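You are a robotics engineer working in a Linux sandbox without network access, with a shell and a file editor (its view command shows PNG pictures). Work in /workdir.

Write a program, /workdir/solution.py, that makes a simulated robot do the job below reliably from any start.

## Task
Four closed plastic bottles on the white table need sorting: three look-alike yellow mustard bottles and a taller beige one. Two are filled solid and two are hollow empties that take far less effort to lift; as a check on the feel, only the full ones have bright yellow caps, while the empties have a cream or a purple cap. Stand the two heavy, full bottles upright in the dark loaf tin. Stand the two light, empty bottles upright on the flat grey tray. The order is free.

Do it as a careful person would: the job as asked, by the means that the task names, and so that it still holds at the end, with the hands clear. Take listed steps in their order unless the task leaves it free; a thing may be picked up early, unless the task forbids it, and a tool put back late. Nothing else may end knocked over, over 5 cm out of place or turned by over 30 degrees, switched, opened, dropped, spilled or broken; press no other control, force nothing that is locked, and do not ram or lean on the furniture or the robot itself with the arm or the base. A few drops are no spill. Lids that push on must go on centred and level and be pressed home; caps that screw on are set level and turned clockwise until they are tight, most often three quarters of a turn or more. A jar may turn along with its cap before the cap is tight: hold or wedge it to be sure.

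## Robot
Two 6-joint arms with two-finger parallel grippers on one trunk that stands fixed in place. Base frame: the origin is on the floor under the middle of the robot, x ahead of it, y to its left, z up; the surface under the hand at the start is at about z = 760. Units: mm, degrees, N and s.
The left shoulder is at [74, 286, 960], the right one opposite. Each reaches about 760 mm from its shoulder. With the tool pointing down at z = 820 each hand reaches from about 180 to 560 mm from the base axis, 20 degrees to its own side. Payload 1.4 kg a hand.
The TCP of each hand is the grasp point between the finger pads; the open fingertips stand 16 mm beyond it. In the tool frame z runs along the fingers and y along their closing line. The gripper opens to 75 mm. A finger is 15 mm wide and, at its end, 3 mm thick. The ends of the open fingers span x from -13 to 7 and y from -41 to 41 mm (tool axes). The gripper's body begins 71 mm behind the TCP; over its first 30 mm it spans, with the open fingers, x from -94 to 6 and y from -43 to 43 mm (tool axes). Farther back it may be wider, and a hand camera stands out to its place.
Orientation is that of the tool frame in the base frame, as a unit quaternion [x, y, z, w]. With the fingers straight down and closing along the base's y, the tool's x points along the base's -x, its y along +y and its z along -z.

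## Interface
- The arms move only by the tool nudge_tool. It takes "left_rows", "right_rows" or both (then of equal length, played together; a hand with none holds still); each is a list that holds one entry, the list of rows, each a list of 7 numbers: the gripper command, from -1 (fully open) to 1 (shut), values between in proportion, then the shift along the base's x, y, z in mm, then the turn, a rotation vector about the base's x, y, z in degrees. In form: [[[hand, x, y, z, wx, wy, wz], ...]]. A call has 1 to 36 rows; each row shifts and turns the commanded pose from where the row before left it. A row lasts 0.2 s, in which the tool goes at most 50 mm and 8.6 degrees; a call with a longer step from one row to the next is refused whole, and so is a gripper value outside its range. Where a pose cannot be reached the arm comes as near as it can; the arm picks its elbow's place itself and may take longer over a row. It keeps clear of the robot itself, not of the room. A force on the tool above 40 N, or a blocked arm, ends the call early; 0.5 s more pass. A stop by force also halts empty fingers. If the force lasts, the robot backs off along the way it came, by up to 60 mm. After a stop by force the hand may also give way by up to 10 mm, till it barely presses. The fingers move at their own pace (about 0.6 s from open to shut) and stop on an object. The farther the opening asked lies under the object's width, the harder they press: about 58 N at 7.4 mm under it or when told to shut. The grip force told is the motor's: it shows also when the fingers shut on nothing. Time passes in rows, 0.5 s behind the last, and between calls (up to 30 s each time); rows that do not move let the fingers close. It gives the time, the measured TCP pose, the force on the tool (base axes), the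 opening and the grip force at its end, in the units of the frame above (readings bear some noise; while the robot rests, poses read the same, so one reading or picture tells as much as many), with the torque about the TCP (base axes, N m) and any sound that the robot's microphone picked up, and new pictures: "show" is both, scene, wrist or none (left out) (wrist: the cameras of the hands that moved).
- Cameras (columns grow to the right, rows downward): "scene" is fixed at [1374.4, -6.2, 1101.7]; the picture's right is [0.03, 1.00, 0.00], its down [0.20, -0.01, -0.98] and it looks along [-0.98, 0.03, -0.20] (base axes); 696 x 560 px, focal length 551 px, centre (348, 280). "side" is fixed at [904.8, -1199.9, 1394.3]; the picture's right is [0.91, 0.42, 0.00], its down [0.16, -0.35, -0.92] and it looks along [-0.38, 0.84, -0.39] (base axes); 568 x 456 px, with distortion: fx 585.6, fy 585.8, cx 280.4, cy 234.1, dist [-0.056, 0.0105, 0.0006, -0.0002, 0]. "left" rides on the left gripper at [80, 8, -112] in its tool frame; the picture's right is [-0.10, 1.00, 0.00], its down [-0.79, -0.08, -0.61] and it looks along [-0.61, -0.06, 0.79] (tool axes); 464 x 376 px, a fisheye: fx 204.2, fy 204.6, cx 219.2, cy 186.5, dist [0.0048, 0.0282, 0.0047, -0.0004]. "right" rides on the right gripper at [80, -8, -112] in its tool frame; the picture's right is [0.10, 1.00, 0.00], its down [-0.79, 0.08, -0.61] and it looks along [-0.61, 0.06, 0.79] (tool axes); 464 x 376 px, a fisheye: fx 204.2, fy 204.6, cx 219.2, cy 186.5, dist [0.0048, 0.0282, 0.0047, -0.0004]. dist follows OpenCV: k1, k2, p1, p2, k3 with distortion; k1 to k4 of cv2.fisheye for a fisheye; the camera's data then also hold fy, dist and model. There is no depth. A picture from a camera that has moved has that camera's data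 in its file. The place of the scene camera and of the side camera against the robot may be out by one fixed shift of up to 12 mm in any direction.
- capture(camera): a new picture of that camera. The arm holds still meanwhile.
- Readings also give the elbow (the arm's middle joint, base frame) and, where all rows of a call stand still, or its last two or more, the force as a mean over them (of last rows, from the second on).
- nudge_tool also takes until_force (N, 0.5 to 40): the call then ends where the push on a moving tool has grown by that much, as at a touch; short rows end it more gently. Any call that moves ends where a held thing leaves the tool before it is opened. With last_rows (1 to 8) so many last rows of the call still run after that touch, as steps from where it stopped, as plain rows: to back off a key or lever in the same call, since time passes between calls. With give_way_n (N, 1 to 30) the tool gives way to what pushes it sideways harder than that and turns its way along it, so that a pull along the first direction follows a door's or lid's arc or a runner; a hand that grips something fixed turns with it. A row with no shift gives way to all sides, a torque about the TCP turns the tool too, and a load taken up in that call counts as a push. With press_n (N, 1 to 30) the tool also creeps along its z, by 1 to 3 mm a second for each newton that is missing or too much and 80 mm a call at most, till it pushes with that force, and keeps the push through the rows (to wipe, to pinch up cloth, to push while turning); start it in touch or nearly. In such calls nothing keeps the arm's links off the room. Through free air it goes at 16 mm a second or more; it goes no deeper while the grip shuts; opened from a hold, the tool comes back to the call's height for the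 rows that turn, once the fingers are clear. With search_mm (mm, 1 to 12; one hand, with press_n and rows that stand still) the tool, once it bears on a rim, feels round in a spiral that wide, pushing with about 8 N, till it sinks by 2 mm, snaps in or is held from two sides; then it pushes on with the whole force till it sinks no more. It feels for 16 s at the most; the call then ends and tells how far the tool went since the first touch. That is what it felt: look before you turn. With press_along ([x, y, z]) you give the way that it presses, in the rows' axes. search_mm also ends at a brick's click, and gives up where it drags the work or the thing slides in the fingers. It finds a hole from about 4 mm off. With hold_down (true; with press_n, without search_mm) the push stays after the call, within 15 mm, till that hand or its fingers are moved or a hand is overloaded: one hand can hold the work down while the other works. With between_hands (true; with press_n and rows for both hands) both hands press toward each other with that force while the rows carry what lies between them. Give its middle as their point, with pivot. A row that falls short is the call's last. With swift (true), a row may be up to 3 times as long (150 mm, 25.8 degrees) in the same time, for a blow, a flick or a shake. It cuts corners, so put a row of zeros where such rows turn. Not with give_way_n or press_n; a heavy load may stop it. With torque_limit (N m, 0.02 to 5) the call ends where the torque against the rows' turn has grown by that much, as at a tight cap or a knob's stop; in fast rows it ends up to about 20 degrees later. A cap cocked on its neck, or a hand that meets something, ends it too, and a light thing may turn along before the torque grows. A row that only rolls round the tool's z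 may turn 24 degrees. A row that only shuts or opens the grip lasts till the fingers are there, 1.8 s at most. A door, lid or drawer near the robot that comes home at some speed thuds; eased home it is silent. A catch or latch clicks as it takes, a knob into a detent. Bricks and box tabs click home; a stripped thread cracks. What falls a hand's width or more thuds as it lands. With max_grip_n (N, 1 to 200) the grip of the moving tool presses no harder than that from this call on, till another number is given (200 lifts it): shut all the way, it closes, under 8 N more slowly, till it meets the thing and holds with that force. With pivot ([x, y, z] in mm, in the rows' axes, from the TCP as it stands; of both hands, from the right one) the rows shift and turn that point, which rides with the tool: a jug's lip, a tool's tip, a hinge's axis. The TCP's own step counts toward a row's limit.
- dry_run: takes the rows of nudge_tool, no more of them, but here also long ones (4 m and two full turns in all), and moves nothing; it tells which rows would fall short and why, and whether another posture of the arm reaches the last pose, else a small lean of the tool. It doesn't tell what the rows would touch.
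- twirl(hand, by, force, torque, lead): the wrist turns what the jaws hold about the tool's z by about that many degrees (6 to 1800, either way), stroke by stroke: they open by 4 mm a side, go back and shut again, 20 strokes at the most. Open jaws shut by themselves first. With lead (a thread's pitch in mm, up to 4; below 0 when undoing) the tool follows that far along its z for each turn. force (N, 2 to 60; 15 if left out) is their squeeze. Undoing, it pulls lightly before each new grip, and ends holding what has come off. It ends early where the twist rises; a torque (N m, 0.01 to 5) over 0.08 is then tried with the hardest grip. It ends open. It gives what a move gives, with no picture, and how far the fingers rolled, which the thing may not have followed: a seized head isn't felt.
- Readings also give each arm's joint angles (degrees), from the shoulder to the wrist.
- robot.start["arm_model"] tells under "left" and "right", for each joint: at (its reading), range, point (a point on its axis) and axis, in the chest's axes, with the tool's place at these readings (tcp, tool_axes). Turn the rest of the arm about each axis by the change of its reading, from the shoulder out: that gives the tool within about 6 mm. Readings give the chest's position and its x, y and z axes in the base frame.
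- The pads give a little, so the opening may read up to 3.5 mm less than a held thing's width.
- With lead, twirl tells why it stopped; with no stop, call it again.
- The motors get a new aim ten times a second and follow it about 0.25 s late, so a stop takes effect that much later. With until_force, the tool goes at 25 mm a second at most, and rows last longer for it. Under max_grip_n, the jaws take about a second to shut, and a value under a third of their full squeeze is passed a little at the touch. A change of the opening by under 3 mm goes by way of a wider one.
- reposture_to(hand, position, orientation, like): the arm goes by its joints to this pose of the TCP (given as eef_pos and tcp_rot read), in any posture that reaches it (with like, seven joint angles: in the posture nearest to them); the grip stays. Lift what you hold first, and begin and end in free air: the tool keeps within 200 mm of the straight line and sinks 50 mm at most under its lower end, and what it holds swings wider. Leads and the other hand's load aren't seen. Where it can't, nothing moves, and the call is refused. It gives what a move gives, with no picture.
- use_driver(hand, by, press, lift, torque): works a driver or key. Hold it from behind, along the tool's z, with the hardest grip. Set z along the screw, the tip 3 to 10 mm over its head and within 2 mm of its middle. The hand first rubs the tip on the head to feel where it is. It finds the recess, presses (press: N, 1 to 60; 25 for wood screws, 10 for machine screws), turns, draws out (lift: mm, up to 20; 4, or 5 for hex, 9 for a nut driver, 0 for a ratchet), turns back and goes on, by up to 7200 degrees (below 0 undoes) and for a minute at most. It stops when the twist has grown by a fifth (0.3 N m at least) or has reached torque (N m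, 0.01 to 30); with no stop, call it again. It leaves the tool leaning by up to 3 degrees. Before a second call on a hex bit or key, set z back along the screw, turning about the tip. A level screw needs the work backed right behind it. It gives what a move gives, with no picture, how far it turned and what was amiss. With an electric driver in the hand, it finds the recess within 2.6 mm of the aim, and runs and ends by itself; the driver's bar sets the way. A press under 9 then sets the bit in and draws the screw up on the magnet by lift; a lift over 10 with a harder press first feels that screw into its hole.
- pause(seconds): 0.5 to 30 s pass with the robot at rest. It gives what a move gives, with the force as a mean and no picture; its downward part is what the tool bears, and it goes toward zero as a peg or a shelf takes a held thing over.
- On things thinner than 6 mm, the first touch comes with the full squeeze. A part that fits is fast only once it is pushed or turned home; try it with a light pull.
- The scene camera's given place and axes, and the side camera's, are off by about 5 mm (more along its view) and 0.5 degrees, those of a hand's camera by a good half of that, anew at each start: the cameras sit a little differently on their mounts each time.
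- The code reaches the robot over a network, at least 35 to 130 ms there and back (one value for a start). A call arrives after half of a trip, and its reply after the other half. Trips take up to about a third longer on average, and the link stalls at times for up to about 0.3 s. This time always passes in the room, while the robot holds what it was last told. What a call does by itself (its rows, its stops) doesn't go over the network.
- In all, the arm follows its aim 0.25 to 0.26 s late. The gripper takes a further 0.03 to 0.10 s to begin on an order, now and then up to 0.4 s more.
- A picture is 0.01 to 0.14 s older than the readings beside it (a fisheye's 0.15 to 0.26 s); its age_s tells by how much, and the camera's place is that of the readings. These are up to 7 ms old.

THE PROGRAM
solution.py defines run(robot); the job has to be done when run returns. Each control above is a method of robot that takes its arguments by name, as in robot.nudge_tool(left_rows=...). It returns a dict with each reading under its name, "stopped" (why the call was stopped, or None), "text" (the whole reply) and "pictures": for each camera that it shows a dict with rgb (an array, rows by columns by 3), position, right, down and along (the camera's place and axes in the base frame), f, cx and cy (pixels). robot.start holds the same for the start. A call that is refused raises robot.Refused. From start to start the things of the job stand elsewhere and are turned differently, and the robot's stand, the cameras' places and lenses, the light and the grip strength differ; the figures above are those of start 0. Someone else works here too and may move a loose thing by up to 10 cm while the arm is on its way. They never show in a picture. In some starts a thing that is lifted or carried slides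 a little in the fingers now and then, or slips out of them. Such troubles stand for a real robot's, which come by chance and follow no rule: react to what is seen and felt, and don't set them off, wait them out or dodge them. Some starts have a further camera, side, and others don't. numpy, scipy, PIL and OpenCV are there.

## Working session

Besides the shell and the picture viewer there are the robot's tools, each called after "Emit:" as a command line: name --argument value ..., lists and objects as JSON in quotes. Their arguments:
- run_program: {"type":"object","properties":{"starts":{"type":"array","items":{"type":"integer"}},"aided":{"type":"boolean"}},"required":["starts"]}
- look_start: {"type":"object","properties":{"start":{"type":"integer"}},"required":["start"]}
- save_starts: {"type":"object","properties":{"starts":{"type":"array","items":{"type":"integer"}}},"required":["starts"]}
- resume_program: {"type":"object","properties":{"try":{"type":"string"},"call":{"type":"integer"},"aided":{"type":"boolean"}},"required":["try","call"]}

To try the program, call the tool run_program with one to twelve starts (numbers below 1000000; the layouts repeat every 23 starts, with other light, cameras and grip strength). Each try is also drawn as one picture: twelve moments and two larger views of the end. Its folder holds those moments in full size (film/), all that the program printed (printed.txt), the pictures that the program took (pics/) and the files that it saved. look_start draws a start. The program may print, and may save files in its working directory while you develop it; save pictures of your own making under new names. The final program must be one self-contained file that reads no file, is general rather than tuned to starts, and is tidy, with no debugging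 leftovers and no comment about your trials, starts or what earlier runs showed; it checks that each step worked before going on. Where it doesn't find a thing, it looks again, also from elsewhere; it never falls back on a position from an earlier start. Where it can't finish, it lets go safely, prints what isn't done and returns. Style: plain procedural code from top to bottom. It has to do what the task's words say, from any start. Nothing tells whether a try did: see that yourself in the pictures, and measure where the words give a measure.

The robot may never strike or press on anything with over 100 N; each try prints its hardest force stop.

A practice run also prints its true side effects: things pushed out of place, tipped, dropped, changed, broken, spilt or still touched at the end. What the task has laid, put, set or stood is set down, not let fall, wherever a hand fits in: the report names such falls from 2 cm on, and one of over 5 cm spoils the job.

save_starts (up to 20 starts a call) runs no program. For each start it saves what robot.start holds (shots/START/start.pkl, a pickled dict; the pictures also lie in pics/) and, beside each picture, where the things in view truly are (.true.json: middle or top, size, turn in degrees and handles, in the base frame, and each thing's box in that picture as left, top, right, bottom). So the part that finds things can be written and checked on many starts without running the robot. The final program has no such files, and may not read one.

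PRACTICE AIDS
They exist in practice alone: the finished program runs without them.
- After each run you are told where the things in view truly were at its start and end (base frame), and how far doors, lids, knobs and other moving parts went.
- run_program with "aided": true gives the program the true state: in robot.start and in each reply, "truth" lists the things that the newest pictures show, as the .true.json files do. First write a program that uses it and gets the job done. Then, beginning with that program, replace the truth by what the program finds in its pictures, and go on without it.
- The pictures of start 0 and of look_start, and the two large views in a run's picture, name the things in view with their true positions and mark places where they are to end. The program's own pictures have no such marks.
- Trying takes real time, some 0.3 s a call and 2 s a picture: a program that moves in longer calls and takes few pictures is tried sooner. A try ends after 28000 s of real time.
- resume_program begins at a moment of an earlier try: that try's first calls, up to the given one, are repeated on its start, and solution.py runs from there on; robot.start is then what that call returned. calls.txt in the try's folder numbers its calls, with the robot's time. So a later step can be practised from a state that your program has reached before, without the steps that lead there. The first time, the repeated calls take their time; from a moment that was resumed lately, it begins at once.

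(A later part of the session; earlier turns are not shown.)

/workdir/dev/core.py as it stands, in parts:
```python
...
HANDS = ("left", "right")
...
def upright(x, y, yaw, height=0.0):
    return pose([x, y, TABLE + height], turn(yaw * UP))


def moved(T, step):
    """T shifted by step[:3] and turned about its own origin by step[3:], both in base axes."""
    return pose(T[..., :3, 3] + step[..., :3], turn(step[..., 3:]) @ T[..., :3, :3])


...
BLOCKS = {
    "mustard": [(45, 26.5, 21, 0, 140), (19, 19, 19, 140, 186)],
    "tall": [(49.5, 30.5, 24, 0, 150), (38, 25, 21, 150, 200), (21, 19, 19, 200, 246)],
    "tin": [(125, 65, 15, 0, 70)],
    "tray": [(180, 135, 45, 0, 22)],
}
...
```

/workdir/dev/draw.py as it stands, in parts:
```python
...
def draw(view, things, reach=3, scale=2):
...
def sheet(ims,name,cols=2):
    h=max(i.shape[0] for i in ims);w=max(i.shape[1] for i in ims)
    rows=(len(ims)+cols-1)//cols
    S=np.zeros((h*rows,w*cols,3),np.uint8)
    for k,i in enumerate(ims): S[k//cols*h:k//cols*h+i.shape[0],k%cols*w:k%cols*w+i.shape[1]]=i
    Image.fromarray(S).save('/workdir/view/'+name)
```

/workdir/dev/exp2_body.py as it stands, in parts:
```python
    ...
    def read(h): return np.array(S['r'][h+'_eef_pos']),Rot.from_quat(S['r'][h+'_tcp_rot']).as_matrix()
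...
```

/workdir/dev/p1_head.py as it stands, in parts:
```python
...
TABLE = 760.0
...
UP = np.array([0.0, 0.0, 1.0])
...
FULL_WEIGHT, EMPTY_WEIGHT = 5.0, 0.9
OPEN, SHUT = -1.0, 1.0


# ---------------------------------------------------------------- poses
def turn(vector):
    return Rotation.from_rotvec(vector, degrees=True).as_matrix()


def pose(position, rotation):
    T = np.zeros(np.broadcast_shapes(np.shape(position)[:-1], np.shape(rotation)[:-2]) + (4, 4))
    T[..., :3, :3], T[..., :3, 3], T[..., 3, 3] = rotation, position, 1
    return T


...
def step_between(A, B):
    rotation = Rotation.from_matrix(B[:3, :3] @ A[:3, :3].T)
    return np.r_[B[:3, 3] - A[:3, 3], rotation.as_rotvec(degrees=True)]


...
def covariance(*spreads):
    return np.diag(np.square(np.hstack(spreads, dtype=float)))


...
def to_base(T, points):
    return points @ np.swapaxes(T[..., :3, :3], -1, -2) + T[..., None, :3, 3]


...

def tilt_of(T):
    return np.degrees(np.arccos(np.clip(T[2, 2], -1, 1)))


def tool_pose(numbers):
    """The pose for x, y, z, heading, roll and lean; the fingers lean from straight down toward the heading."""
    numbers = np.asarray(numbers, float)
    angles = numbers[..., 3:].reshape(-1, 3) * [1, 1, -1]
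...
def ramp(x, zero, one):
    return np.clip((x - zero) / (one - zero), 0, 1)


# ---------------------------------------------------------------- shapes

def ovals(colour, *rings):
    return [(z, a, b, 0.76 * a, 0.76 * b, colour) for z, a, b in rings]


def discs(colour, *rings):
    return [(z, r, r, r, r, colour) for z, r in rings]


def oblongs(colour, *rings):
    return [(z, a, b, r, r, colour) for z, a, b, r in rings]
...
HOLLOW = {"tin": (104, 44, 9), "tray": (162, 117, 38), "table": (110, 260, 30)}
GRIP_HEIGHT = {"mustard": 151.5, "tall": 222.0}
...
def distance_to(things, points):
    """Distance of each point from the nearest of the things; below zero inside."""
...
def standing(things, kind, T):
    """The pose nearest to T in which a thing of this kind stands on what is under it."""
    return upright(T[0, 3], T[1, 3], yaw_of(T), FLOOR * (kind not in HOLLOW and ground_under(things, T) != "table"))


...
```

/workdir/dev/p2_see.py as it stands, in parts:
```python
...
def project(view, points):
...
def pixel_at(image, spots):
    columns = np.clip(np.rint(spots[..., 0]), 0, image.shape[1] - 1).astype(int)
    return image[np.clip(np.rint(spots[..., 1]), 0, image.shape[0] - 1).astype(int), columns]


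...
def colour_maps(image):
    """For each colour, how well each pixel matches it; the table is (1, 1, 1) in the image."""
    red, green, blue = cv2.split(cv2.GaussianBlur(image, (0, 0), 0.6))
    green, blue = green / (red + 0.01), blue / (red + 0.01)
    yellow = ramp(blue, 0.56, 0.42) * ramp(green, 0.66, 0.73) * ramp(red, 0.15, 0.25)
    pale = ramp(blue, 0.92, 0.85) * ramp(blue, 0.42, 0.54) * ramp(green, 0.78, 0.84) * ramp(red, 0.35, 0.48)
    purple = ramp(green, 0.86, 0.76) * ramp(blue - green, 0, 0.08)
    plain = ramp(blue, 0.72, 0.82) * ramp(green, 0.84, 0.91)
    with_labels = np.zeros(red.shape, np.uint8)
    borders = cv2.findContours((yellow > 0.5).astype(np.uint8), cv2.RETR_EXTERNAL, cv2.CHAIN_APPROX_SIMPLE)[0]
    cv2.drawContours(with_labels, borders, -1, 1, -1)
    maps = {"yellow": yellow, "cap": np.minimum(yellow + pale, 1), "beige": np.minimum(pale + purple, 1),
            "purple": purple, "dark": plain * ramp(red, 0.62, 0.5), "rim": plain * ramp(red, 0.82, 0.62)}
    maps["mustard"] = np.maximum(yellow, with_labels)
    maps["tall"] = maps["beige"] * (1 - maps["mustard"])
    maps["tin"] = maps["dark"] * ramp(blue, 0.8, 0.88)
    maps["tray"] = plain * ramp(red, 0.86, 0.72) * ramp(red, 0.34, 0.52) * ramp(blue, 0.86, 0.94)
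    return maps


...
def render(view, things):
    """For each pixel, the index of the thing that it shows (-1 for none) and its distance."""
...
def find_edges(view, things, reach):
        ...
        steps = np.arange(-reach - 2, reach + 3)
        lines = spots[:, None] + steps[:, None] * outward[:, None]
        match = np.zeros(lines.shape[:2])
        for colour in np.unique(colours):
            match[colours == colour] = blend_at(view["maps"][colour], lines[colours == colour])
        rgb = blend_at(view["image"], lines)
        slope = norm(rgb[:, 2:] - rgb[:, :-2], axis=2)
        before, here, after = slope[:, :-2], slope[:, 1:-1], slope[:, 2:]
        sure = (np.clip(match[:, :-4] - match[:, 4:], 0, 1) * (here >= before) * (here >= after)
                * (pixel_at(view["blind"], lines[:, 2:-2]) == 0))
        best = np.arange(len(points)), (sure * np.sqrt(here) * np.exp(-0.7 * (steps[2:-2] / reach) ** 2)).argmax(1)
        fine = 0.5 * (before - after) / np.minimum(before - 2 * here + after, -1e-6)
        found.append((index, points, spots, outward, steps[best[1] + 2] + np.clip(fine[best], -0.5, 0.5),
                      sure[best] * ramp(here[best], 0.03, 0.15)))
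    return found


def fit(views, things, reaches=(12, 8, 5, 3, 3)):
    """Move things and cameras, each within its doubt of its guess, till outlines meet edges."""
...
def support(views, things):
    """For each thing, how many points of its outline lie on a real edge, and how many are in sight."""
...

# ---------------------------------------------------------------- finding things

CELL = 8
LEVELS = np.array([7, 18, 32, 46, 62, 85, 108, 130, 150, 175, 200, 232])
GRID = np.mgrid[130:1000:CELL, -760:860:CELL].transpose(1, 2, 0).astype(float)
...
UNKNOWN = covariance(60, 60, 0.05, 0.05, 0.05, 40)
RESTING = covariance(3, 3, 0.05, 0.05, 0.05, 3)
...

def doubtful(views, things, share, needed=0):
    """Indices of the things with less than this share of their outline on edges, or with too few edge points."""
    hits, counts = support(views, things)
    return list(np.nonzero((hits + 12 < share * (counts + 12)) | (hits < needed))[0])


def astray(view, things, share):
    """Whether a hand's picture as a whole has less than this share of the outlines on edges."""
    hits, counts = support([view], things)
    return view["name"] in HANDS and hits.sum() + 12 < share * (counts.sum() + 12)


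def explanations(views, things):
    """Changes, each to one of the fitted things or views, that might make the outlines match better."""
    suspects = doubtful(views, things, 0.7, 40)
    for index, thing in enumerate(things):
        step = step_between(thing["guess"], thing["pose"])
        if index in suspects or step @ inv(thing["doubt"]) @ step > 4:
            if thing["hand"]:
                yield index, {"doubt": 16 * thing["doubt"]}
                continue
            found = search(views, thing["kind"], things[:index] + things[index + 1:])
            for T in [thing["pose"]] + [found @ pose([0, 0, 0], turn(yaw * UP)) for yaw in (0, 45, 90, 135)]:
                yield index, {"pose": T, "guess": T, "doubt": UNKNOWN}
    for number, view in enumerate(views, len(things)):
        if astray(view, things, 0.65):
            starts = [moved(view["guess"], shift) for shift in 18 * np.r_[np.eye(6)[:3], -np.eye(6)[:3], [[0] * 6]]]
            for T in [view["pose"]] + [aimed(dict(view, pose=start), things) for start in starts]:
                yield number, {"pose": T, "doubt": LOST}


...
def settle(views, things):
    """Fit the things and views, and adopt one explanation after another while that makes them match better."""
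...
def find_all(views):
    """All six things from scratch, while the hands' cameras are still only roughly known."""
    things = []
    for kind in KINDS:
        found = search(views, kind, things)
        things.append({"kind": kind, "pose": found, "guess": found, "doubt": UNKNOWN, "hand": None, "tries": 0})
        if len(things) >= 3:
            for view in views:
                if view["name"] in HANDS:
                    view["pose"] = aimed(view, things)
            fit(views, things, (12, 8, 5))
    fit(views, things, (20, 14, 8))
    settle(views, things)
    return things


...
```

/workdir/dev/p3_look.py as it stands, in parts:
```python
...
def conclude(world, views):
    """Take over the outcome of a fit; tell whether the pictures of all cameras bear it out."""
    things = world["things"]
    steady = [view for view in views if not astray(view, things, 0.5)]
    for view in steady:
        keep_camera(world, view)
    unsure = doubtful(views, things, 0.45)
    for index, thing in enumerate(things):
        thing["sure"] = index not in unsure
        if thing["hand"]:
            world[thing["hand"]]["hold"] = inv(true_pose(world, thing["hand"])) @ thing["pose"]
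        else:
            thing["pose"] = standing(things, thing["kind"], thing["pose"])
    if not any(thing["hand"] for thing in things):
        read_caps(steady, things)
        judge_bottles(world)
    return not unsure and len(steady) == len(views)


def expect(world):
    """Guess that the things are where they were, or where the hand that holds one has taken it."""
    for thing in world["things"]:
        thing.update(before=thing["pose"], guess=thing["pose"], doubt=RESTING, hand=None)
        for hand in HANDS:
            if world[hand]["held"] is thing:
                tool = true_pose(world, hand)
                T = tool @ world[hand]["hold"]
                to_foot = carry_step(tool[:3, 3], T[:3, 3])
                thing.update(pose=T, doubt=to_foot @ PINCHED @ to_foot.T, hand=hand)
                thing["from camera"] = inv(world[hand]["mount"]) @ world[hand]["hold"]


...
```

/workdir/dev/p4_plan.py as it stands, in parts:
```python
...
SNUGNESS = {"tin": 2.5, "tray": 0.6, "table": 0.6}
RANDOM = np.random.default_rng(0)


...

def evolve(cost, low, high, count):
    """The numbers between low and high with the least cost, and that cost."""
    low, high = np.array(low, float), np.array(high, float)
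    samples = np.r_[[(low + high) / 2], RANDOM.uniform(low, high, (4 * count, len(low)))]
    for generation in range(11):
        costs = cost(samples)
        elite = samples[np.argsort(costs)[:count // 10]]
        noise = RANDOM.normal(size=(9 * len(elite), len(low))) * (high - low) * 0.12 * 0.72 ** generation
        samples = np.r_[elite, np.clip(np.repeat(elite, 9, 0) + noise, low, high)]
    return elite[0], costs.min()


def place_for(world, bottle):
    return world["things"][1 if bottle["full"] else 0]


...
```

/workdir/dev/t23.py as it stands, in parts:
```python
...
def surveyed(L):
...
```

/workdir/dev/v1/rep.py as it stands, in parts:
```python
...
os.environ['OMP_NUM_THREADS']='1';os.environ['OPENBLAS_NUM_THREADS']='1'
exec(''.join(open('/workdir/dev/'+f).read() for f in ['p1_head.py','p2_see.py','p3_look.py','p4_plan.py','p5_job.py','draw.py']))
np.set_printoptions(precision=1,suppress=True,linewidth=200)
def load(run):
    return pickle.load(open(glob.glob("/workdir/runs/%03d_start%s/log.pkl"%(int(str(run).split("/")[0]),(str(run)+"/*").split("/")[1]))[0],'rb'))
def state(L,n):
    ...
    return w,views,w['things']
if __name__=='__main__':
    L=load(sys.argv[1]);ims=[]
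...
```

View /workdir/view/b.png

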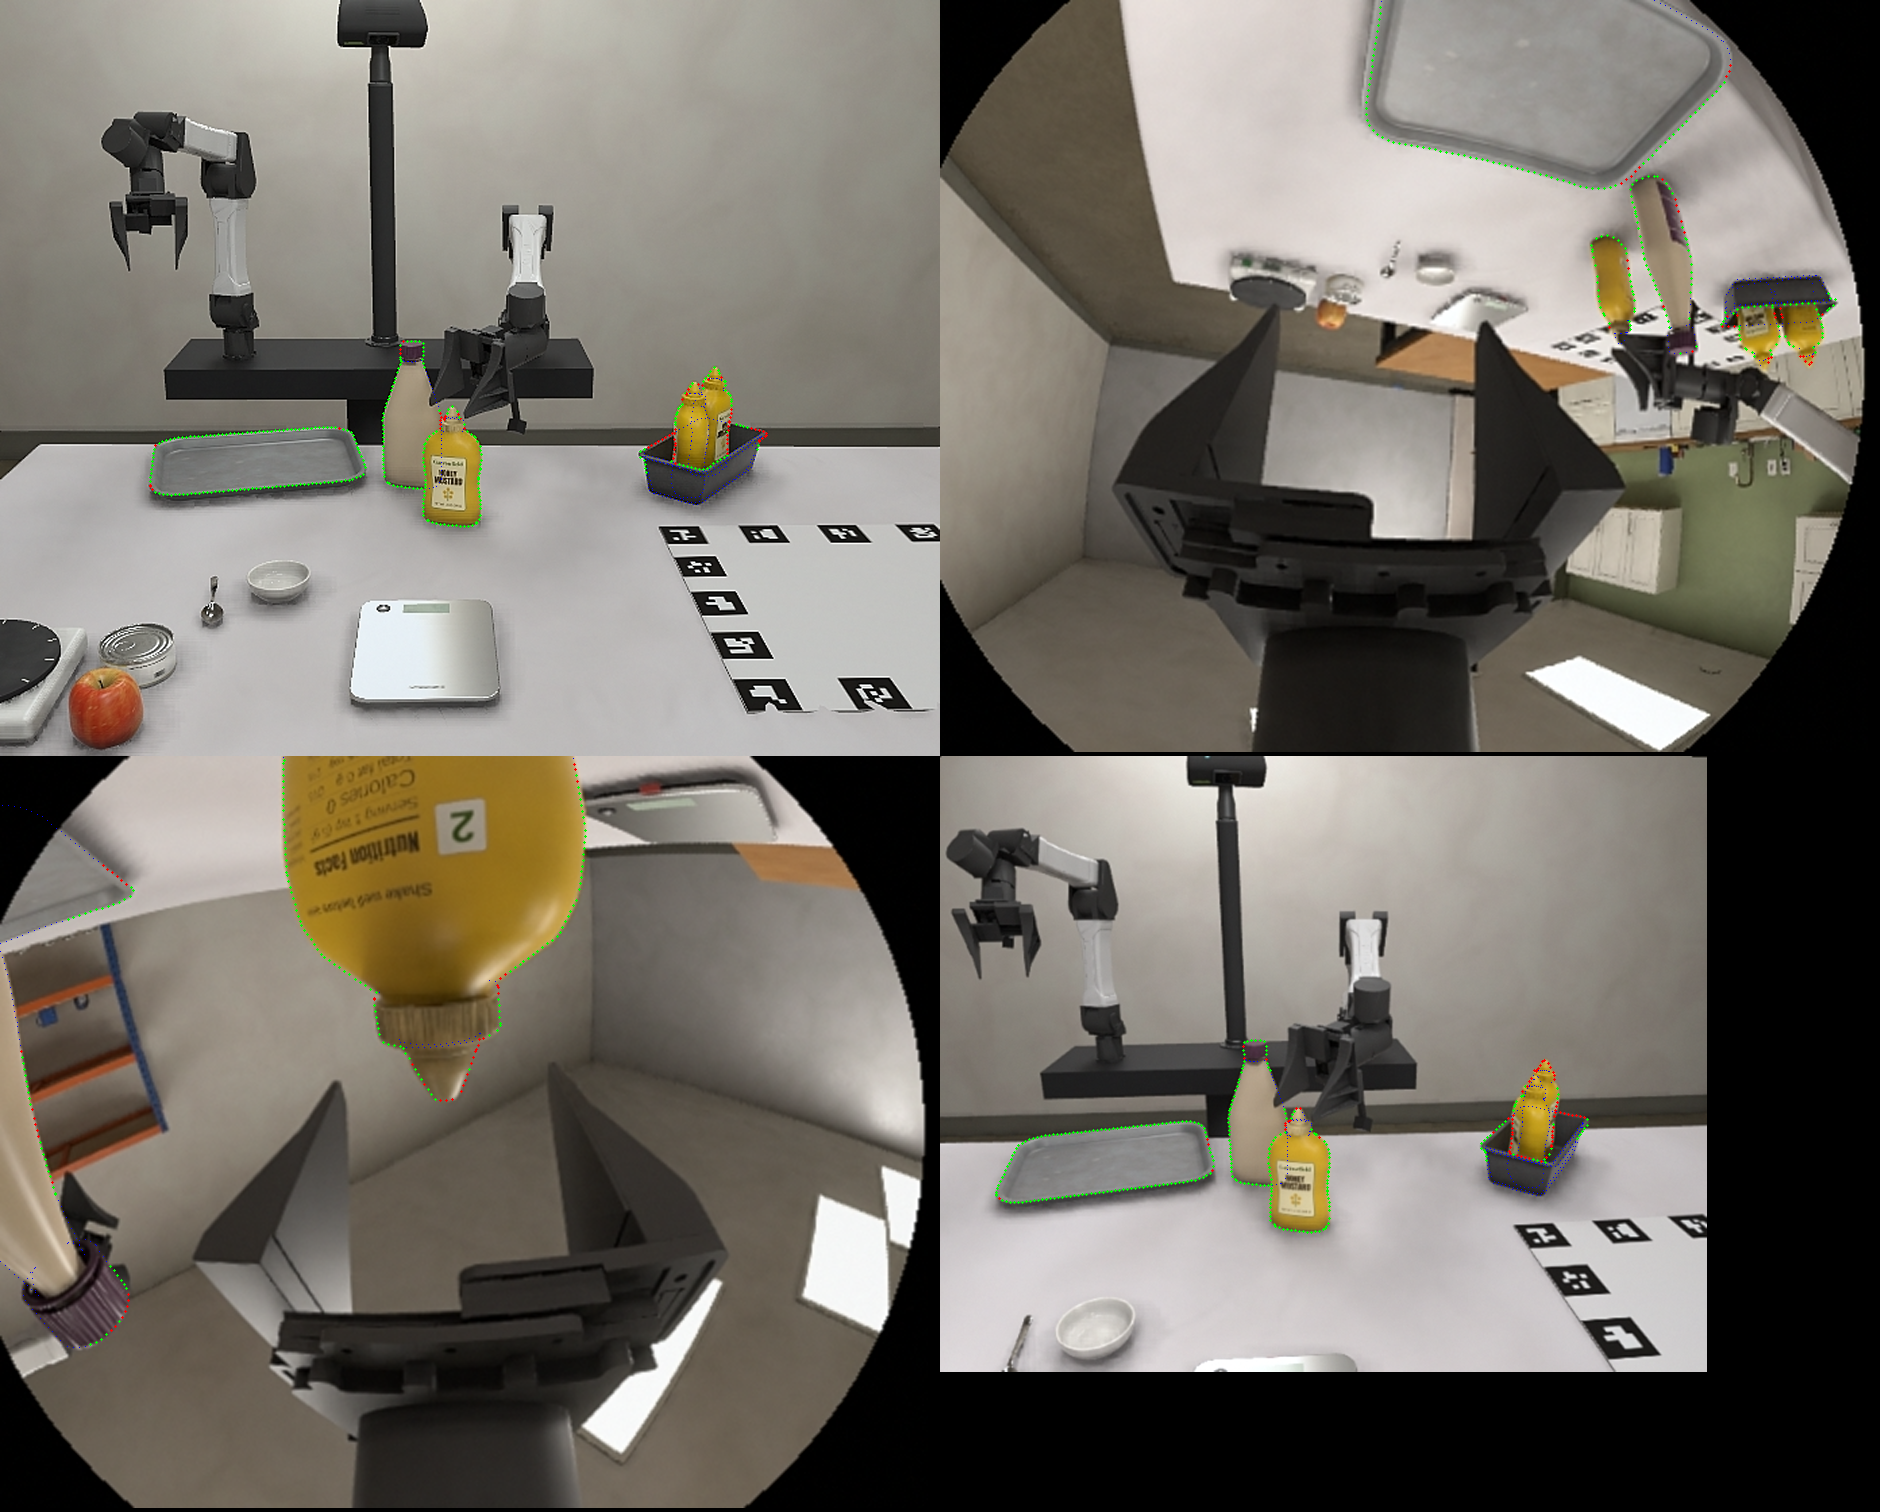

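View /workdir/view/a.png

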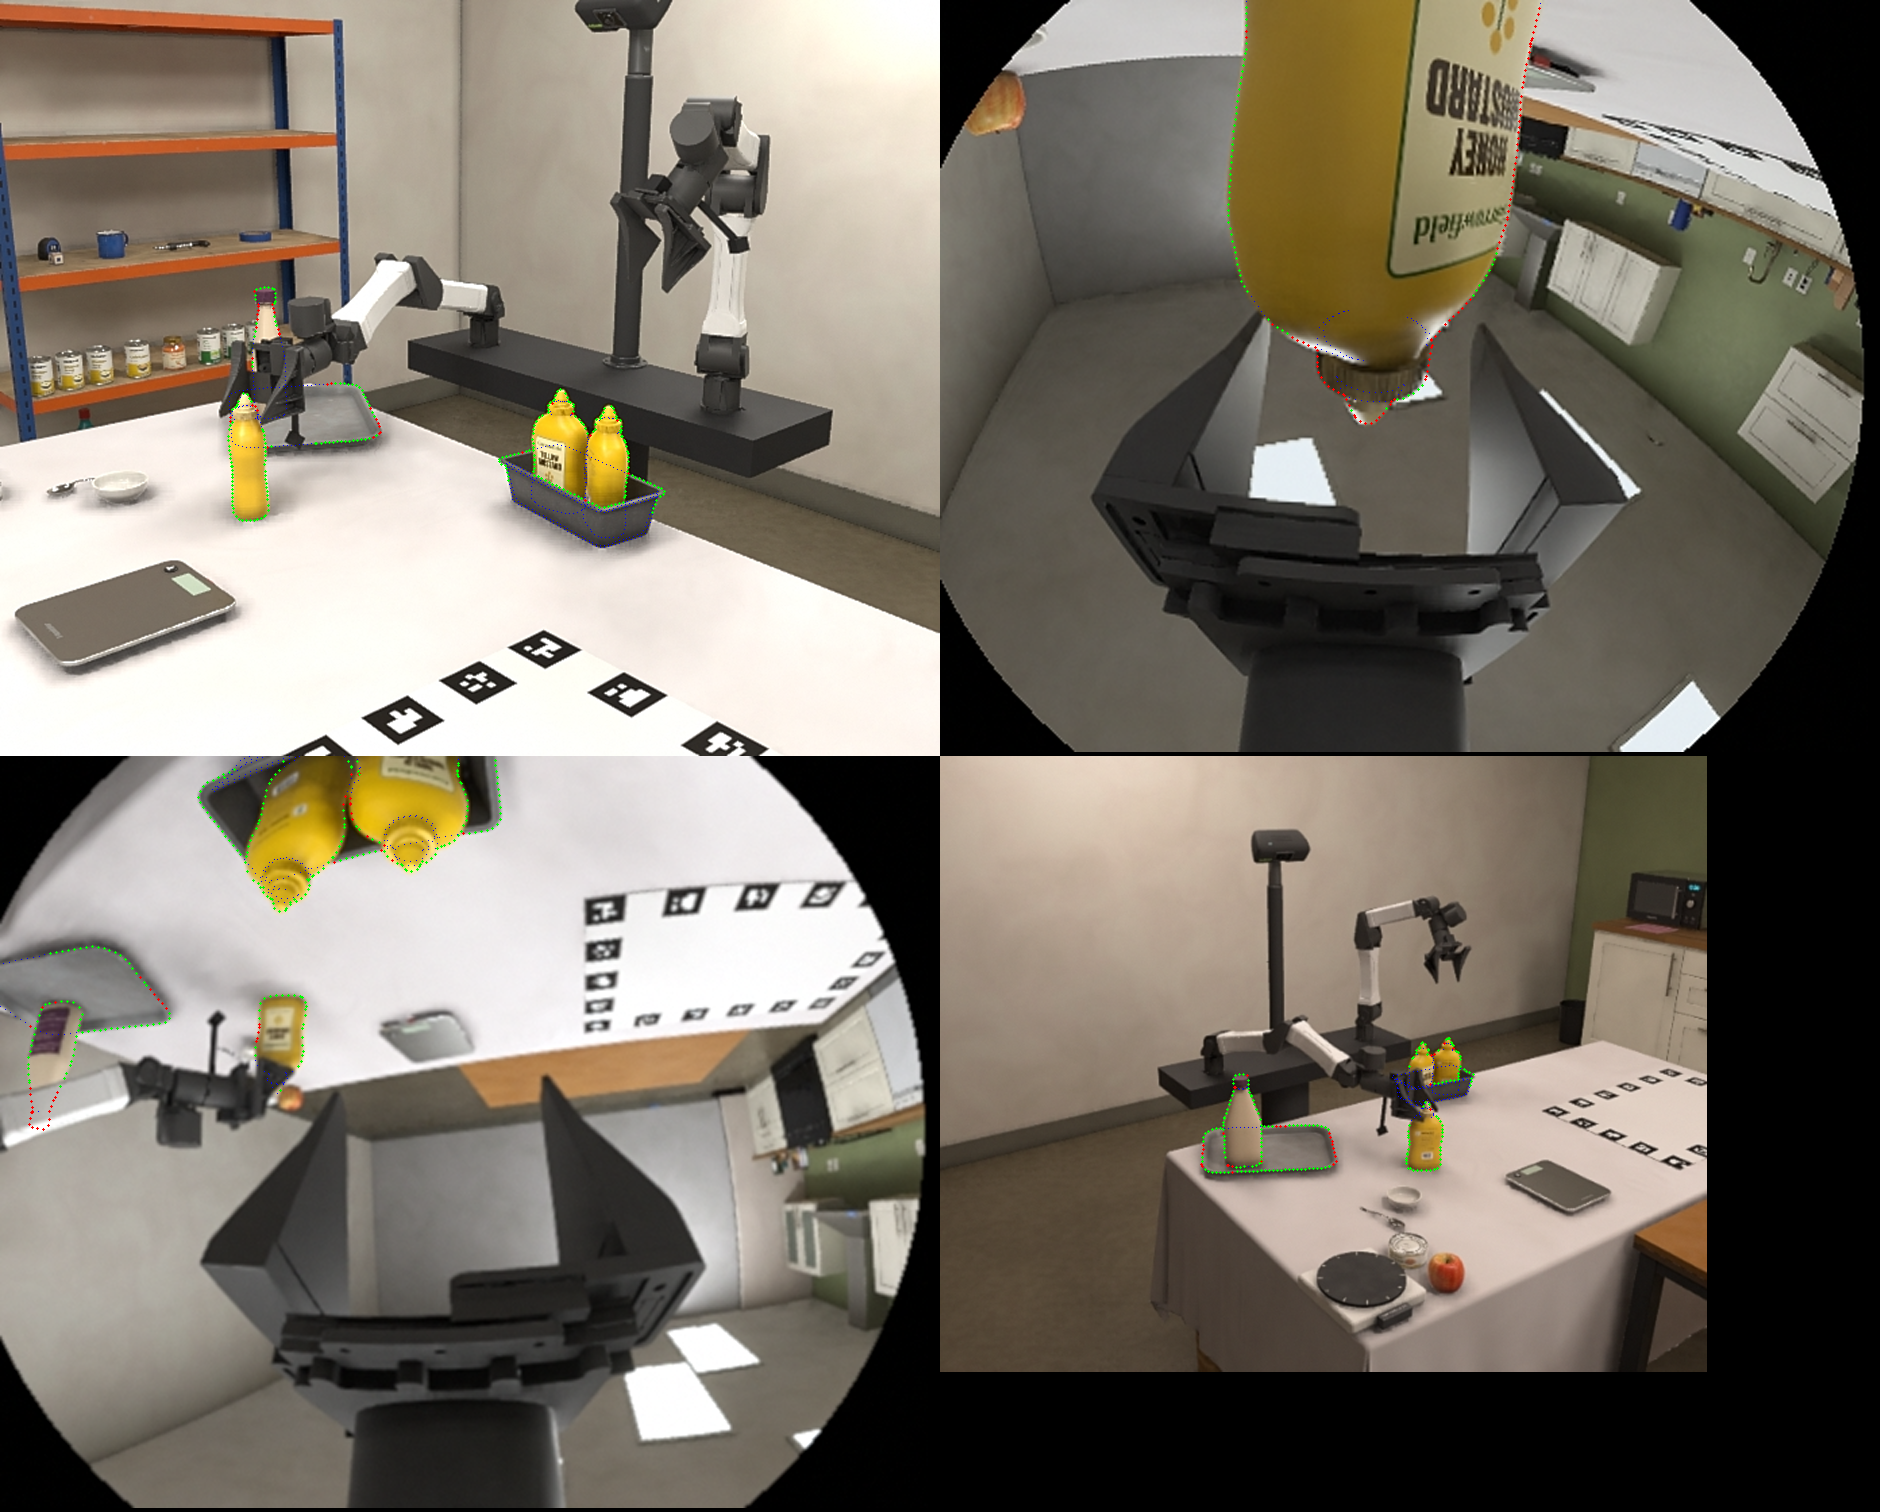

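```bash
cd /workdir/dev && cat > t26.py <<'EOF'
src=open('rep.py').read().split("if __name__")[0]
exec(src);cv2.setNumThreads(1)
P2=open('p2_see.py').read().split('# ---------------------------------------------------------------- finding things')[0]
VAR={'base':[],
 'any':[("np.clip(match[:, :-4] - match[:, 4:], 0, 1)","np.clip(np.maximum(match[:, :-4], 0.3 * (reach <= 3)) - match[:, 4:], 0, 1)")],
 'label':[('maps = {"yellow": yellow,','maps = {"yellow": np.minimum(yellow + 0.6 * pale, 1),')],
}
VAR['both']=VAR['any']+VAR['label']
def one(r):
    L=load(r);out={k:[] for k in VAR};rng=np.random.default_rng(0)
    for S in L[2][1::3]:
        n=S[0]
        if len(S[2])>4 or (r=='11/22' and n>292): continue
        st=[(a:=rng.uniform(0,6.3),np.r_[20*np.cos(a),20*np.sin(a),0,0,0,0])[1] for _ in range(6)]
        for k,reps in VAR.items():
            s=P2
            for a,b in reps: assert a in s;s=s.replace(a,b)
            exec(s,globals())
            w,views,things=state(L,n);fit(views,things,(8,5,3,3))
            h,c=support(views,things);vs=[support([v],things) for v in views if v['name'] in HANDS]
            wrong=[dict(t,pose=moved(t['pose'],d)) for t,d in zip(things,st)];h2,c2=support(views,wrong)
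            vw=[support([v],wrong) for v in views if v['name'] in HANDS]
            P=np.array([t['pose'][:2,3] for t in things]);TR=np.array([t.get('centre',t.get('top'))[:2] for nm,t in w['truth'].items() if nm.endswith(('bottle','tin','tray'))])
            d=P[:,None]-TR;d=d[range(6),norm(d,axis=2).argmin(1)];ok=norm(d,axis=1)<25
            A=np.zeros((12,3));A[0::2,0]=1;A[1::2,1]=1;A[0::2,2]=-P[:,1];A[1::2,2]=P[:,0];m=np.repeat(ok,2)
            res=(d.ravel()-A@np.linalg.lstsq(A[m],d.ravel()[m],rcond=None)[0]).reshape(6,2)
            out[k].append(((h+12)/(c+12),[(a.sum()+12)/(b.sum()+12) for a,b in vs],(h2+12)/(c2+12),[(a.sum()+12)/(b.sum()+12) for a,b in vw],np.where(ok,norm(res,axis=1),np.nan)))
    return out
if __name__=='__main__':
    from multiprocessing import Pool
    R=Pool(2).map(one,['11/%d'%s for s in (9,13,15,18,20,21,22,32)],1)
    np.set_printoptions(precision=2)
    for k in VAR:
        A=sum([r[k] for r in R],[]);print(k,len(A))
        print('  right things',np.percentile([a[0] for a in A],[0,1,5,20,50]),'views',np.percentile([a[1] for a in A],[0,1,5,20,50]))
        print('  wrong things',np.percentile([a[2] for a in A],[50,80,95,99,100]),'views',np.percentile([a[3] for a in A],[50,80,95,99,100]))
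        print('  resid',np.nanmean([a[4] for a in A],0),np.nanpercentile([a[4] for a in A],[95,99,100]))
EOF
time python3 t26.py
```

```text
base 123
  right things [0.43 0.54 0.66 0.78 0.86] views [0.46 0.52 0.65 0.76 0.83]
  wrong things [0.17 0.28 0.4  0.56 0.64] views [0.16 0.23 0.3  0.36 0.4 ]
  resid [1.73 1.05 1.33 0.97 1.07 1.04] [2.56 5.03 6.34]
any 123
  right things [0.44 0.63 0.73 0.82 0.9 ] views [0.65 0.71 0.75 0.82 0.88]
  wrong things [0.21 0.32 0.46 0.58 0.67] views [0.2  0.27 0.34 0.4  0.45]
  resid [1.73 1.05 1.33 0.97 1.07 1.02] [2.5  5.04 6.33]
label 123
  right things [0.59 0.62 0.72 0.81 0.89] views [0.67 0.69 0.73 0.8  0.86]
  wrong things [0.17 0.29 0.42 0.55 0.64] views [0.16 0.23 0.32 0.37 0.45]
  resid [1.73 1.06 1.31 0.95 1.17 0.89] [2.45 4.83 6.35]
both 123
  right things [0.6  0.63 0.74 0.83 0.9 ] views [0.66 0.72 0.75 0.82 0.88]
  wrong things [0.2  0.32 0.46 0.58 0.67] views [0.19 0.26 0.34 0.4  0.45]
  resid [1.73 1.06 1.3  0.94 1.17 0.89] [2.43 4.83 6.35]
real	3m53.256s
user	7m7.740s
sys	0m1.989s
```

```bash
cd /workdir/dev && mkdir -p v2 && cp p?_*.py v2/ && python3 - <<'EOF'
def edit(fn, pairs):
    s=open(fn).read()
    for a,b in pairs:
        if isinstance(a,tuple):
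            i=s.index(a[0]);j=s.index(a[1],i);s=s[:i]+b+s[j:]
        else:
            assert s.count(a)==1,(fn,a,s.count(a));s=s.replace(a,b)
    open(fn,'w').write(s)
edit('p1_head.py',[
('OPEN, SHUT = -1.0, 1.0\n','OPEN, SHUT = -1.0, 1.0\nRANDOM = np.random.default_rng(0)\n'),
('''def tilt_of(T):
    return np.degrees(np.arccos(np.clip(T[2, 2], -1, 1)))
''','''def tilt_of(T):
    return np.degrees(np.arccos(np.clip(T[..., 2, 2], -1, 1)))


def is_upright(T):
    return tilt_of(T) < 7
'''),
('''    return np.clip((x - zero) / (one - zero), 0, 1)
''','''    return np.clip((x - zero) / (one - zero), 0, 1)


def evolve(cost, low, high, count):
    """The numbers between low and high with the least cost, and that cost."""
    low, high = np.array(low, float), np.array(high, float)
    samples = np.r_[[(low + high) / 2], RANDOM.uniform(low, high, (4 * count, len(low)))]
    for generation in range(12):
        costs = cost(samples)
        elite = samples[np.argsort(costs)[:count // 10]]
        noise = RANDOM.laplace(size=(9 * len(elite), len(low))) * (high - low) * 0.08 * 0.72 ** generation
        samples = np.r_[elite, np.clip(np.repeat(elite, 9, 0) + noise, low, high)]
    return elite[0], costs.min()
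'''),
])
edit('p2_see.py',[
('''    maps = {"yellow": yellow, "cap": np.minimum(yellow + pale, 1), "beige": np.minimum(pale + purple, 1),
            "purple": purple, "dark": plain * ramp(red, 0.62, 0.5), "rim": plain * ramp(red, 0.82, 0.62)}
''','''    maps = {"yellow": np.minimum(yellow + 0.6 * pale, 1), "cap": np.minimum(yellow + pale, 1),
            "beige": np.minimum(pale + purple, 1), "purple": purple,
            "dark": plain * ramp(red, 0.62, 0.5), "rim": plain * ramp(red, 0.82, 0.62)}
'''),
(('CELL = 8\n','def doubtful('),'''CELL = 10
CORNER, FAR_CORNER = np.array([130, -760, TABLE + 5]), np.array([1000, 860, TABLE + 250])
GRID = np.stack(np.meshgrid(*map(np.arange, CORNER, FAR_CORNER, [CELL] * 3), indexing="ij"), -1)
# How far a held bottle or a hand's camera may be from its guess: three shifts, three turns.
PINCHED = covariance(1, 1, 1.5, 1.5, 1.5, 1.5)
LOST = covariance(15, 15, 15, 4, 4, 4)


def guessed(T, shift, twist):
    """A guess for a loose thing with this much doubt; one that stands can only slide and turn on its ground."""
    lift, tip = (0.05, 0.05) if is_upright(T) else (shift, twist)
    return {"pose": T, "guess": T, "doubt": covariance(shift, shift, lift, tip, tip, twist)}


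def cell_votes(views, kind, others):
    """For each cell over the table, how much the pictures speak for a thing of this kind in it, beside the others."""
    votes = np.zeros(GRID.shape[:3])
    kinds = np.array([other["kind"] for other in others] + [""])
    for view in views:
        maps = view["maps"]
        vote = 2 * maps[kind] - 1 + np.maximum(np.maximum(maps["mustard"], maps["tall"]) - maps[kind], 0)
        owner, depth = render(view, others)
        spots = project(view, GRID)
        hidden = pixel_at(depth, spots) < norm(GRID - view["pose"][:3, 3], axis=-1) - 10
        votes += pixel_at(vote * (view["blind"] == 0) * (kinds[owner] != kind), spots) * ~hidden
    votes[distance_to([other for other in others if other["kind"] not in HOLLOW], GRID) < 0] = -2
    return votes


def search(votes, kind, fallen=False):
    """The pose, standing or fallen, in which a thing of this kind gathers the most votes."""
    points = RANDOM.uniform([-180, -135, 0], [180, 135, 246], (20000, 3))
    points = points[distance_to([{"kind": kind, "pose": np.eye(4)}], points) < -3][:150]

    def poses(numbers):
        T = pose([0, 0, 0], Rotation.from_euler("ZYZ", numbers[..., 3:], degrees=True).as_matrix())
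        turned = to_base(T, points)
        T[..., :3, 3] = numbers[..., :3] - turned.mean(-2) * (1 - UP) - turned.min(-2) * UP
        return T

    def cost(numbers):
        cells = np.rint((to_base(poses(numbers), points) - CORNER) / CELL).astype(int)
        return -votes.flat[np.ravel_multi_index(np.moveaxis(cells, -1, 0), votes.shape, mode="clip")].mean(-1)

    low = np.r_[CORNER[:2], TABLE + 3, -180, 15 * fallen, 0]
    high = np.r_[FAR_CORNER[:2], TABLE + 3 + 70 * fallen, 180, 100 * fallen, 180 * fallen]
    return poses(evolve(cost, low, high, 3000)[0])


def likely_poses(views, kind, others, fallen):
    """Poses from which to fit a thing that has to be found anew, turned and, if it may have fallen, end for end."""
    votes = cell_votes(views, kind, others)
    starts = [standing(others, kind, search(votes, kind))]
    if fallen:
        T = search(votes, kind, fallen)
        starts += [T, T @ pose(GRIP_HEIGHT[kind] * UP, turn([180, 0, 0]))]
    return [T @ pose([0, 0, 0], turn(yaw * UP)) for T in starts for yaw in (0, 60, 120)]


'''),
(('    suspects = doubtful(views, things, 0.7, 40)','            starts = [moved(view["guess"]'),'''    suspects, missing = doubtful(views, things, 0.62, 30), doubtful(views, things, 0.55, 30)
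    for index, thing in enumerate(things):
        step = step_between(thing["guess"], thing["pose"])
        if index in suspects or step @ inv(thing["doubt"]) @ step > 4:
            if thing["hand"]:
                yield index, {"doubt": 16 * thing["doubt"]}
                continue
            fallen = index in missing and thing["kind"] not in HOLLOW
            for T in [thing["pose"]] + likely_poses(views, thing["kind"], things[:index] + things[index + 1:], fallen):
                yield index, guessed(T, 50, 30)
    for number, view in enumerate(views, len(things)):
        if astray(view, things, 0.62):
'''),
('''        found = search(views, kind, things)
        things.append({"kind": kind, "pose": found, "guess": found, "doubt": UNKNOWN, "hand": None, "tries": 0})
''','''        found = standing(things, kind, search(cell_votes(views, kind, things), kind))
        things.append(dict(guessed(found, 50, 30), kind=kind, hand=None, tries=0, dropped=False))
'''),
])
edit('p3_look.py',[
('''        else:
            thing["pose"] = standing(''','''        elif is_upright(thing["pose"]):
            thing["pose"] = standing('''),
('thing.update(before=thing["pose"], guess=thing["pose"], doubt=RESTING, hand=None)','thing.update(guessed(thing["pose"], 3, 3), before=thing["pose"], hand=None)'),
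])
edit('p4_plan.py',[
('RANDOM = np.random.default_rng(0)\n',''),
(('def evolve(','def place_for('),''),
])
EOF
cat t5.py; cat data.py; ls ../shots | wc -l; cat > t27.py <<'EOF'
exec(open('t23.py').read().split("def one(r)")[0])
def one(r):
    L=load(r);t0=time.time();w,ok,sh=surveyed(L);t1=time.time()
    e=[norm(t['pose'][:2,3]-[u['pose'][:2,3] for u in L[2][0][1]],axis=1).min() for t in w['things']]
    return f"{r} {ok} {(100*sh).astype(int)} {t1-t0:.0f}s {np.array(e)} {[t.get('full') for t in w['things'][2:]]}"
if __name__=='__main__':
    from multiprocessing import Pool
    for o in Pool(2).imap(one,['8/%d'%s for s in range(8)]+['9/%d'%s for s in range(8,20)]+['11/%d'%s for s in (20,21,22,32)]): print(o,flush=True)
EOF
time python3 t27.py
```

```text
exec(open('t3.py').read().split("def one")[0]+open('draw.py').read())
ims=[]
for s in [0,3,7]:
    d=start(s);w=new_world(d);L=layout(s)
    views=[make_view(w,n,p) for n,p in d['pictures'].items()]
    T=[dict(kind={'honey':'mustard','mild':'mustard','must':'mustard'}.get(k,k),pose=upright(*L[k]),guess=upright(*L[k]),doubt=np.full(6,.02)) for k in ['tray','tin','tall','honey','mild','must']]
    for v in views:
        if v['name'] in HANDS: aim_view(v,T,30)
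    fit(views,T); fit(views,T)
    for v in views:
        if v['name'] in ('scene','side','right'):
            sp=outline(v,T[0])[1]; x0,y0=np.maximum(sp.min(0)-10,0).astype(int);x1,y1=(sp.max(0)+10).astype(int)
            sc=640/max(x1-x0,1.3*(y1-y0))
            im=cv2.resize(v['picture']['rgb'],None,fx=sc,fy=sc,interpolation=cv2.INTER_CUBIC).copy()
            for p in sp: cv2.circle(im,tuple(int(round((q+0.5)*sc-0.5)) for q in p),1,(255,0,0),-1)
            ims.append(im[int(y0*sc):int(y1*sc),int(x0*sc):int(x1*sc)])
sheet(ims,'a.png',3)
import pickle,json,glob,os,numpy as np
def truth_things(lst):
    out={}
    for t in lst:
        n=t['name']
        if 'cap' in n: continue
        c=t.get('centre',t.get('top'))
        key={'cleanser bottle':'tall','honey mustard bottle':'honey','mild mustard bottle':'mild','mustard bottle':'must','loaf tin':'tin','object tray':'tray'}.get(n,n)
        out[key]=(c[0],c[1],t['yaw'])
    return out
def layout(s):
    out={}
    for k in range(s%23,200,23):
        for f in glob.glob(f'/workdir/shots/{k}/pics/*.true.json'):
            out.update(truth_things(json.load(open(f))['things']))
    return out
def start(s): return pickle.load(open(f'/workdir/shots/{s}/start.pkl','rb'))
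49
8/0 True [82 91 89 95 89 92] 20s [1.4 1.6 2.4 1.8 1.5 1.8] [False, True, False, True]
8/1 True [73 85 83 92 91 91] 17s [4.4 3.5 3.3 3.5 3.5 3.6] [False, True, False, True]
8/2 True [75 86 83 95 96 92] 17s [1.1 1.2 1.1 1.1 1.  1.2] [False, True, False, True]
8/3 True [80 80 92 95 94 91] 19s [1.1 0.5 1.1 0.7 0.8 0.8] [False, True, True, False]
8/4 True [82 90 78 91 96 97] 19s [5.2 5.8 5.4 5.6 5.6 5.5] [False, True, True, False]
8/5 True [78 91 87 92 93 94] 19s [1.4 0.6 1.2 1.1 0.6 0.9] [False, True, True, False]
8/6 True [79 91 89 93 93 93] 23s [11.6 11.2 11.3 11.2 11.2 11.2] [False, True, False, True]
8/7 True [74 89 86 93 89 94] 20s [9.6 7.3 7.  8.5 6.8 7.5] [False, False, True, True]
9/8 True [84 84 88 95 94 88] 26s [3.  2.3 2.6 2.4 2.7 2.5] [False, True, False, True]
9/9 True [83 97 88 93 93 92] 20s [2.5 4.3 3.4 3.8 3.6 3.8] [False, True, False, True]
9/10 True [76 90 78 93 84 95] 20s [3.1 3.2 2.6 2.8 2.5 2.9] [False, True, False, True]
9/11 True [84 76 84 92 93 93] 21s [2.5 3.4 3.3 3.  3.2 3.4] [False, False, True, True]
9/12 True [68 89 91 96 89 95] 22s [5.9 4.5 5.  4.5 5.  4.8] [False, True, False, True]
9/13 True [72 78 87 91 94 91] 22s [9.9 4.9 7.4 8.8 6.4 6.9] [False, False, True, True]
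9/14 True [78 98 84 93 91 95] 21s [2.5 3.1 2.6 2.7 2.7 3.2] [False, True, False, True]
9/15 True [84 85 83 91 92 89] 21s [1.8 1.9 1.6 1.3 1.8 1.7] [False, True, True, False]
9/16 True [82 84 86 90 91 96] 21s [5.1 4.7 5.2 5.2 5.1 5.1] [False, True, True, False]
9/17 True [76 95 81 92 90 95] 19s [1.5 1.3 1.6 1.3 1.2 1.2] [False, True, False, True]
9/18 True [78 86 84 93 91 88] 21s [3.7 4.7 4.1 4.2 4.2 3.8] [False, True, True, False]
9/19 True [78 84 85 92 98 91] 20s [1.9 1.4 1.2 1.3 1.6 1.4] [False, True, False, True]
11/20 True [81 87 75 91 90 94] 21s [0.5 0.4 0.6 0.3 0.2 0.1] [False, True, False, True]
11/21 True [80 90 85 95 96 97] 21s [0.3 0.3 0.2 0.1 0.3 0.3] [False, True, False, True]
11/22 True [78 93 82 96 85 93] 24s [3.2 1.3 1.7 1.5 1.1 1.4] [False, False, True, True]
11/32 True [76 97 81 91 96 96] 22s [5.4 8.6 6.6 7.4 6.9 8.3] [False, True, False, True]
real	4m12.670s
user	7m42.034s
sys	0m22.402s
```

```bash
cd /workdir/dev && cat > ed.py <<'EOF'
def edit(fn, pairs):
    s=open(fn).read()
    for a,b in pairs:
        if isinstance(a,tuple):
            i=s.index(a[0]);j=s.index(a[1],i) if a[1] else len(s);s=s[:i]+b+s[j:]
        else:
            assert s.count(a)==1,(fn,a,s.count(a));s=s.replace(a,b)
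    open(fn,'w').write(s)
EOF
python3 - <<'EOF'
from ed import edit
edit('p2_see.py',[
('''    votes = np.zeros(GRID.shape[:3])
''','''    cells = GRID[:, :, :BLOCKS[kind][-1][-1] // CELL + 1]
    votes = np.zeros(cells.shape[:3])
'''),
('project(view, GRID)','project(view, cells)'),('norm(GRID - view','norm(cells - view'),('not in HOLLOW], GRID)','not in HOLLOW], cells)')])
EOF
cat > t28.py <<'EOF'
exec(open('rep.py').read().split("if __name__")[0])
L=load('11/22');ims=[]
for n in (300,305):
  for side in (1,0):
    w,views,things=state(L,n)
    if not side: views=[v for v in views if v['name']!='side']
    things[5]['pose']=upright(640,310,0,4)
    for t in things: t.update(guessed(t['pose'],3,3))
    t0=time.time();settle(views,things);T=things[5]['pose'];h,c=support(views,things)
    print(n,len(views),to_base(T,np.array([[0,0,80.],[0,0,157]])).ravel(),tilt_of(T),T[2,:3],h[5],c[5],'%.0fs'%(time.time()-t0),w['truth']['mild mustard bottle'])
    if side and n==300: ims+=[draw(v,things,scale=2 if v['name'] in HANDS else 1.35) for v in views]
sheet(ims,'a.png')
EOF
python3 t28.py
```

```text
300 4 [689.1 163.  789.4 734.1 100.5 789.1] 90.16829038732759 [ 0.1  1.  -0. ] 122.0 130.0 13s {'name': 'mild mustard bottle', 'centre': [683.0, 161.0, 787.0], 'size': [91.0, 55.0, 160.0], 'yaw': -144.0, 'tilt': 90, 'foot_top_z': [758.0, 817.0]}
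300 3 [689.2 162.9 789.2 734.3 100.5 788.6] 90.47515339053628 [-0. -1. -0.] 99.0 106.0 10s {'name': 'mild mustard bottle', 'centre': [683.0, 161.0, 787.0], 'size': [91.0, 55.0, 160.0], 'yaw': -144.0, 'tilt': 90, 'foot_top_z': [758.0, 817.0]}
305 4 [689.2 163.2 789.6 734.1 100.7 789.4] 90.20029935866394 [-0. -1. -0.] 174.0 187.0 12s {'name': 'mild mustard bottle', 'centre': [683.0, 161.0, 787.0], 'size': [91.0, 55.0, 160.0], 'yaw': -144.0, 'tilt': 90, 'foot_top_z': [758.0, 817.0]}
305 3 [689.1 163.5 789.6 734.  100.9 789.5] 90.07280019370377 [-0. -1. -0.] 143.0 153.0 13s {'name': 'mild mustard bottle', 'centre': [683.0, 161.0, 787.0], 'size': [91.0, 55.0, 160.0], 'yaw': -144.0, 'tilt': 90, 'foot_top_z': [758.0, 817.0]}
```

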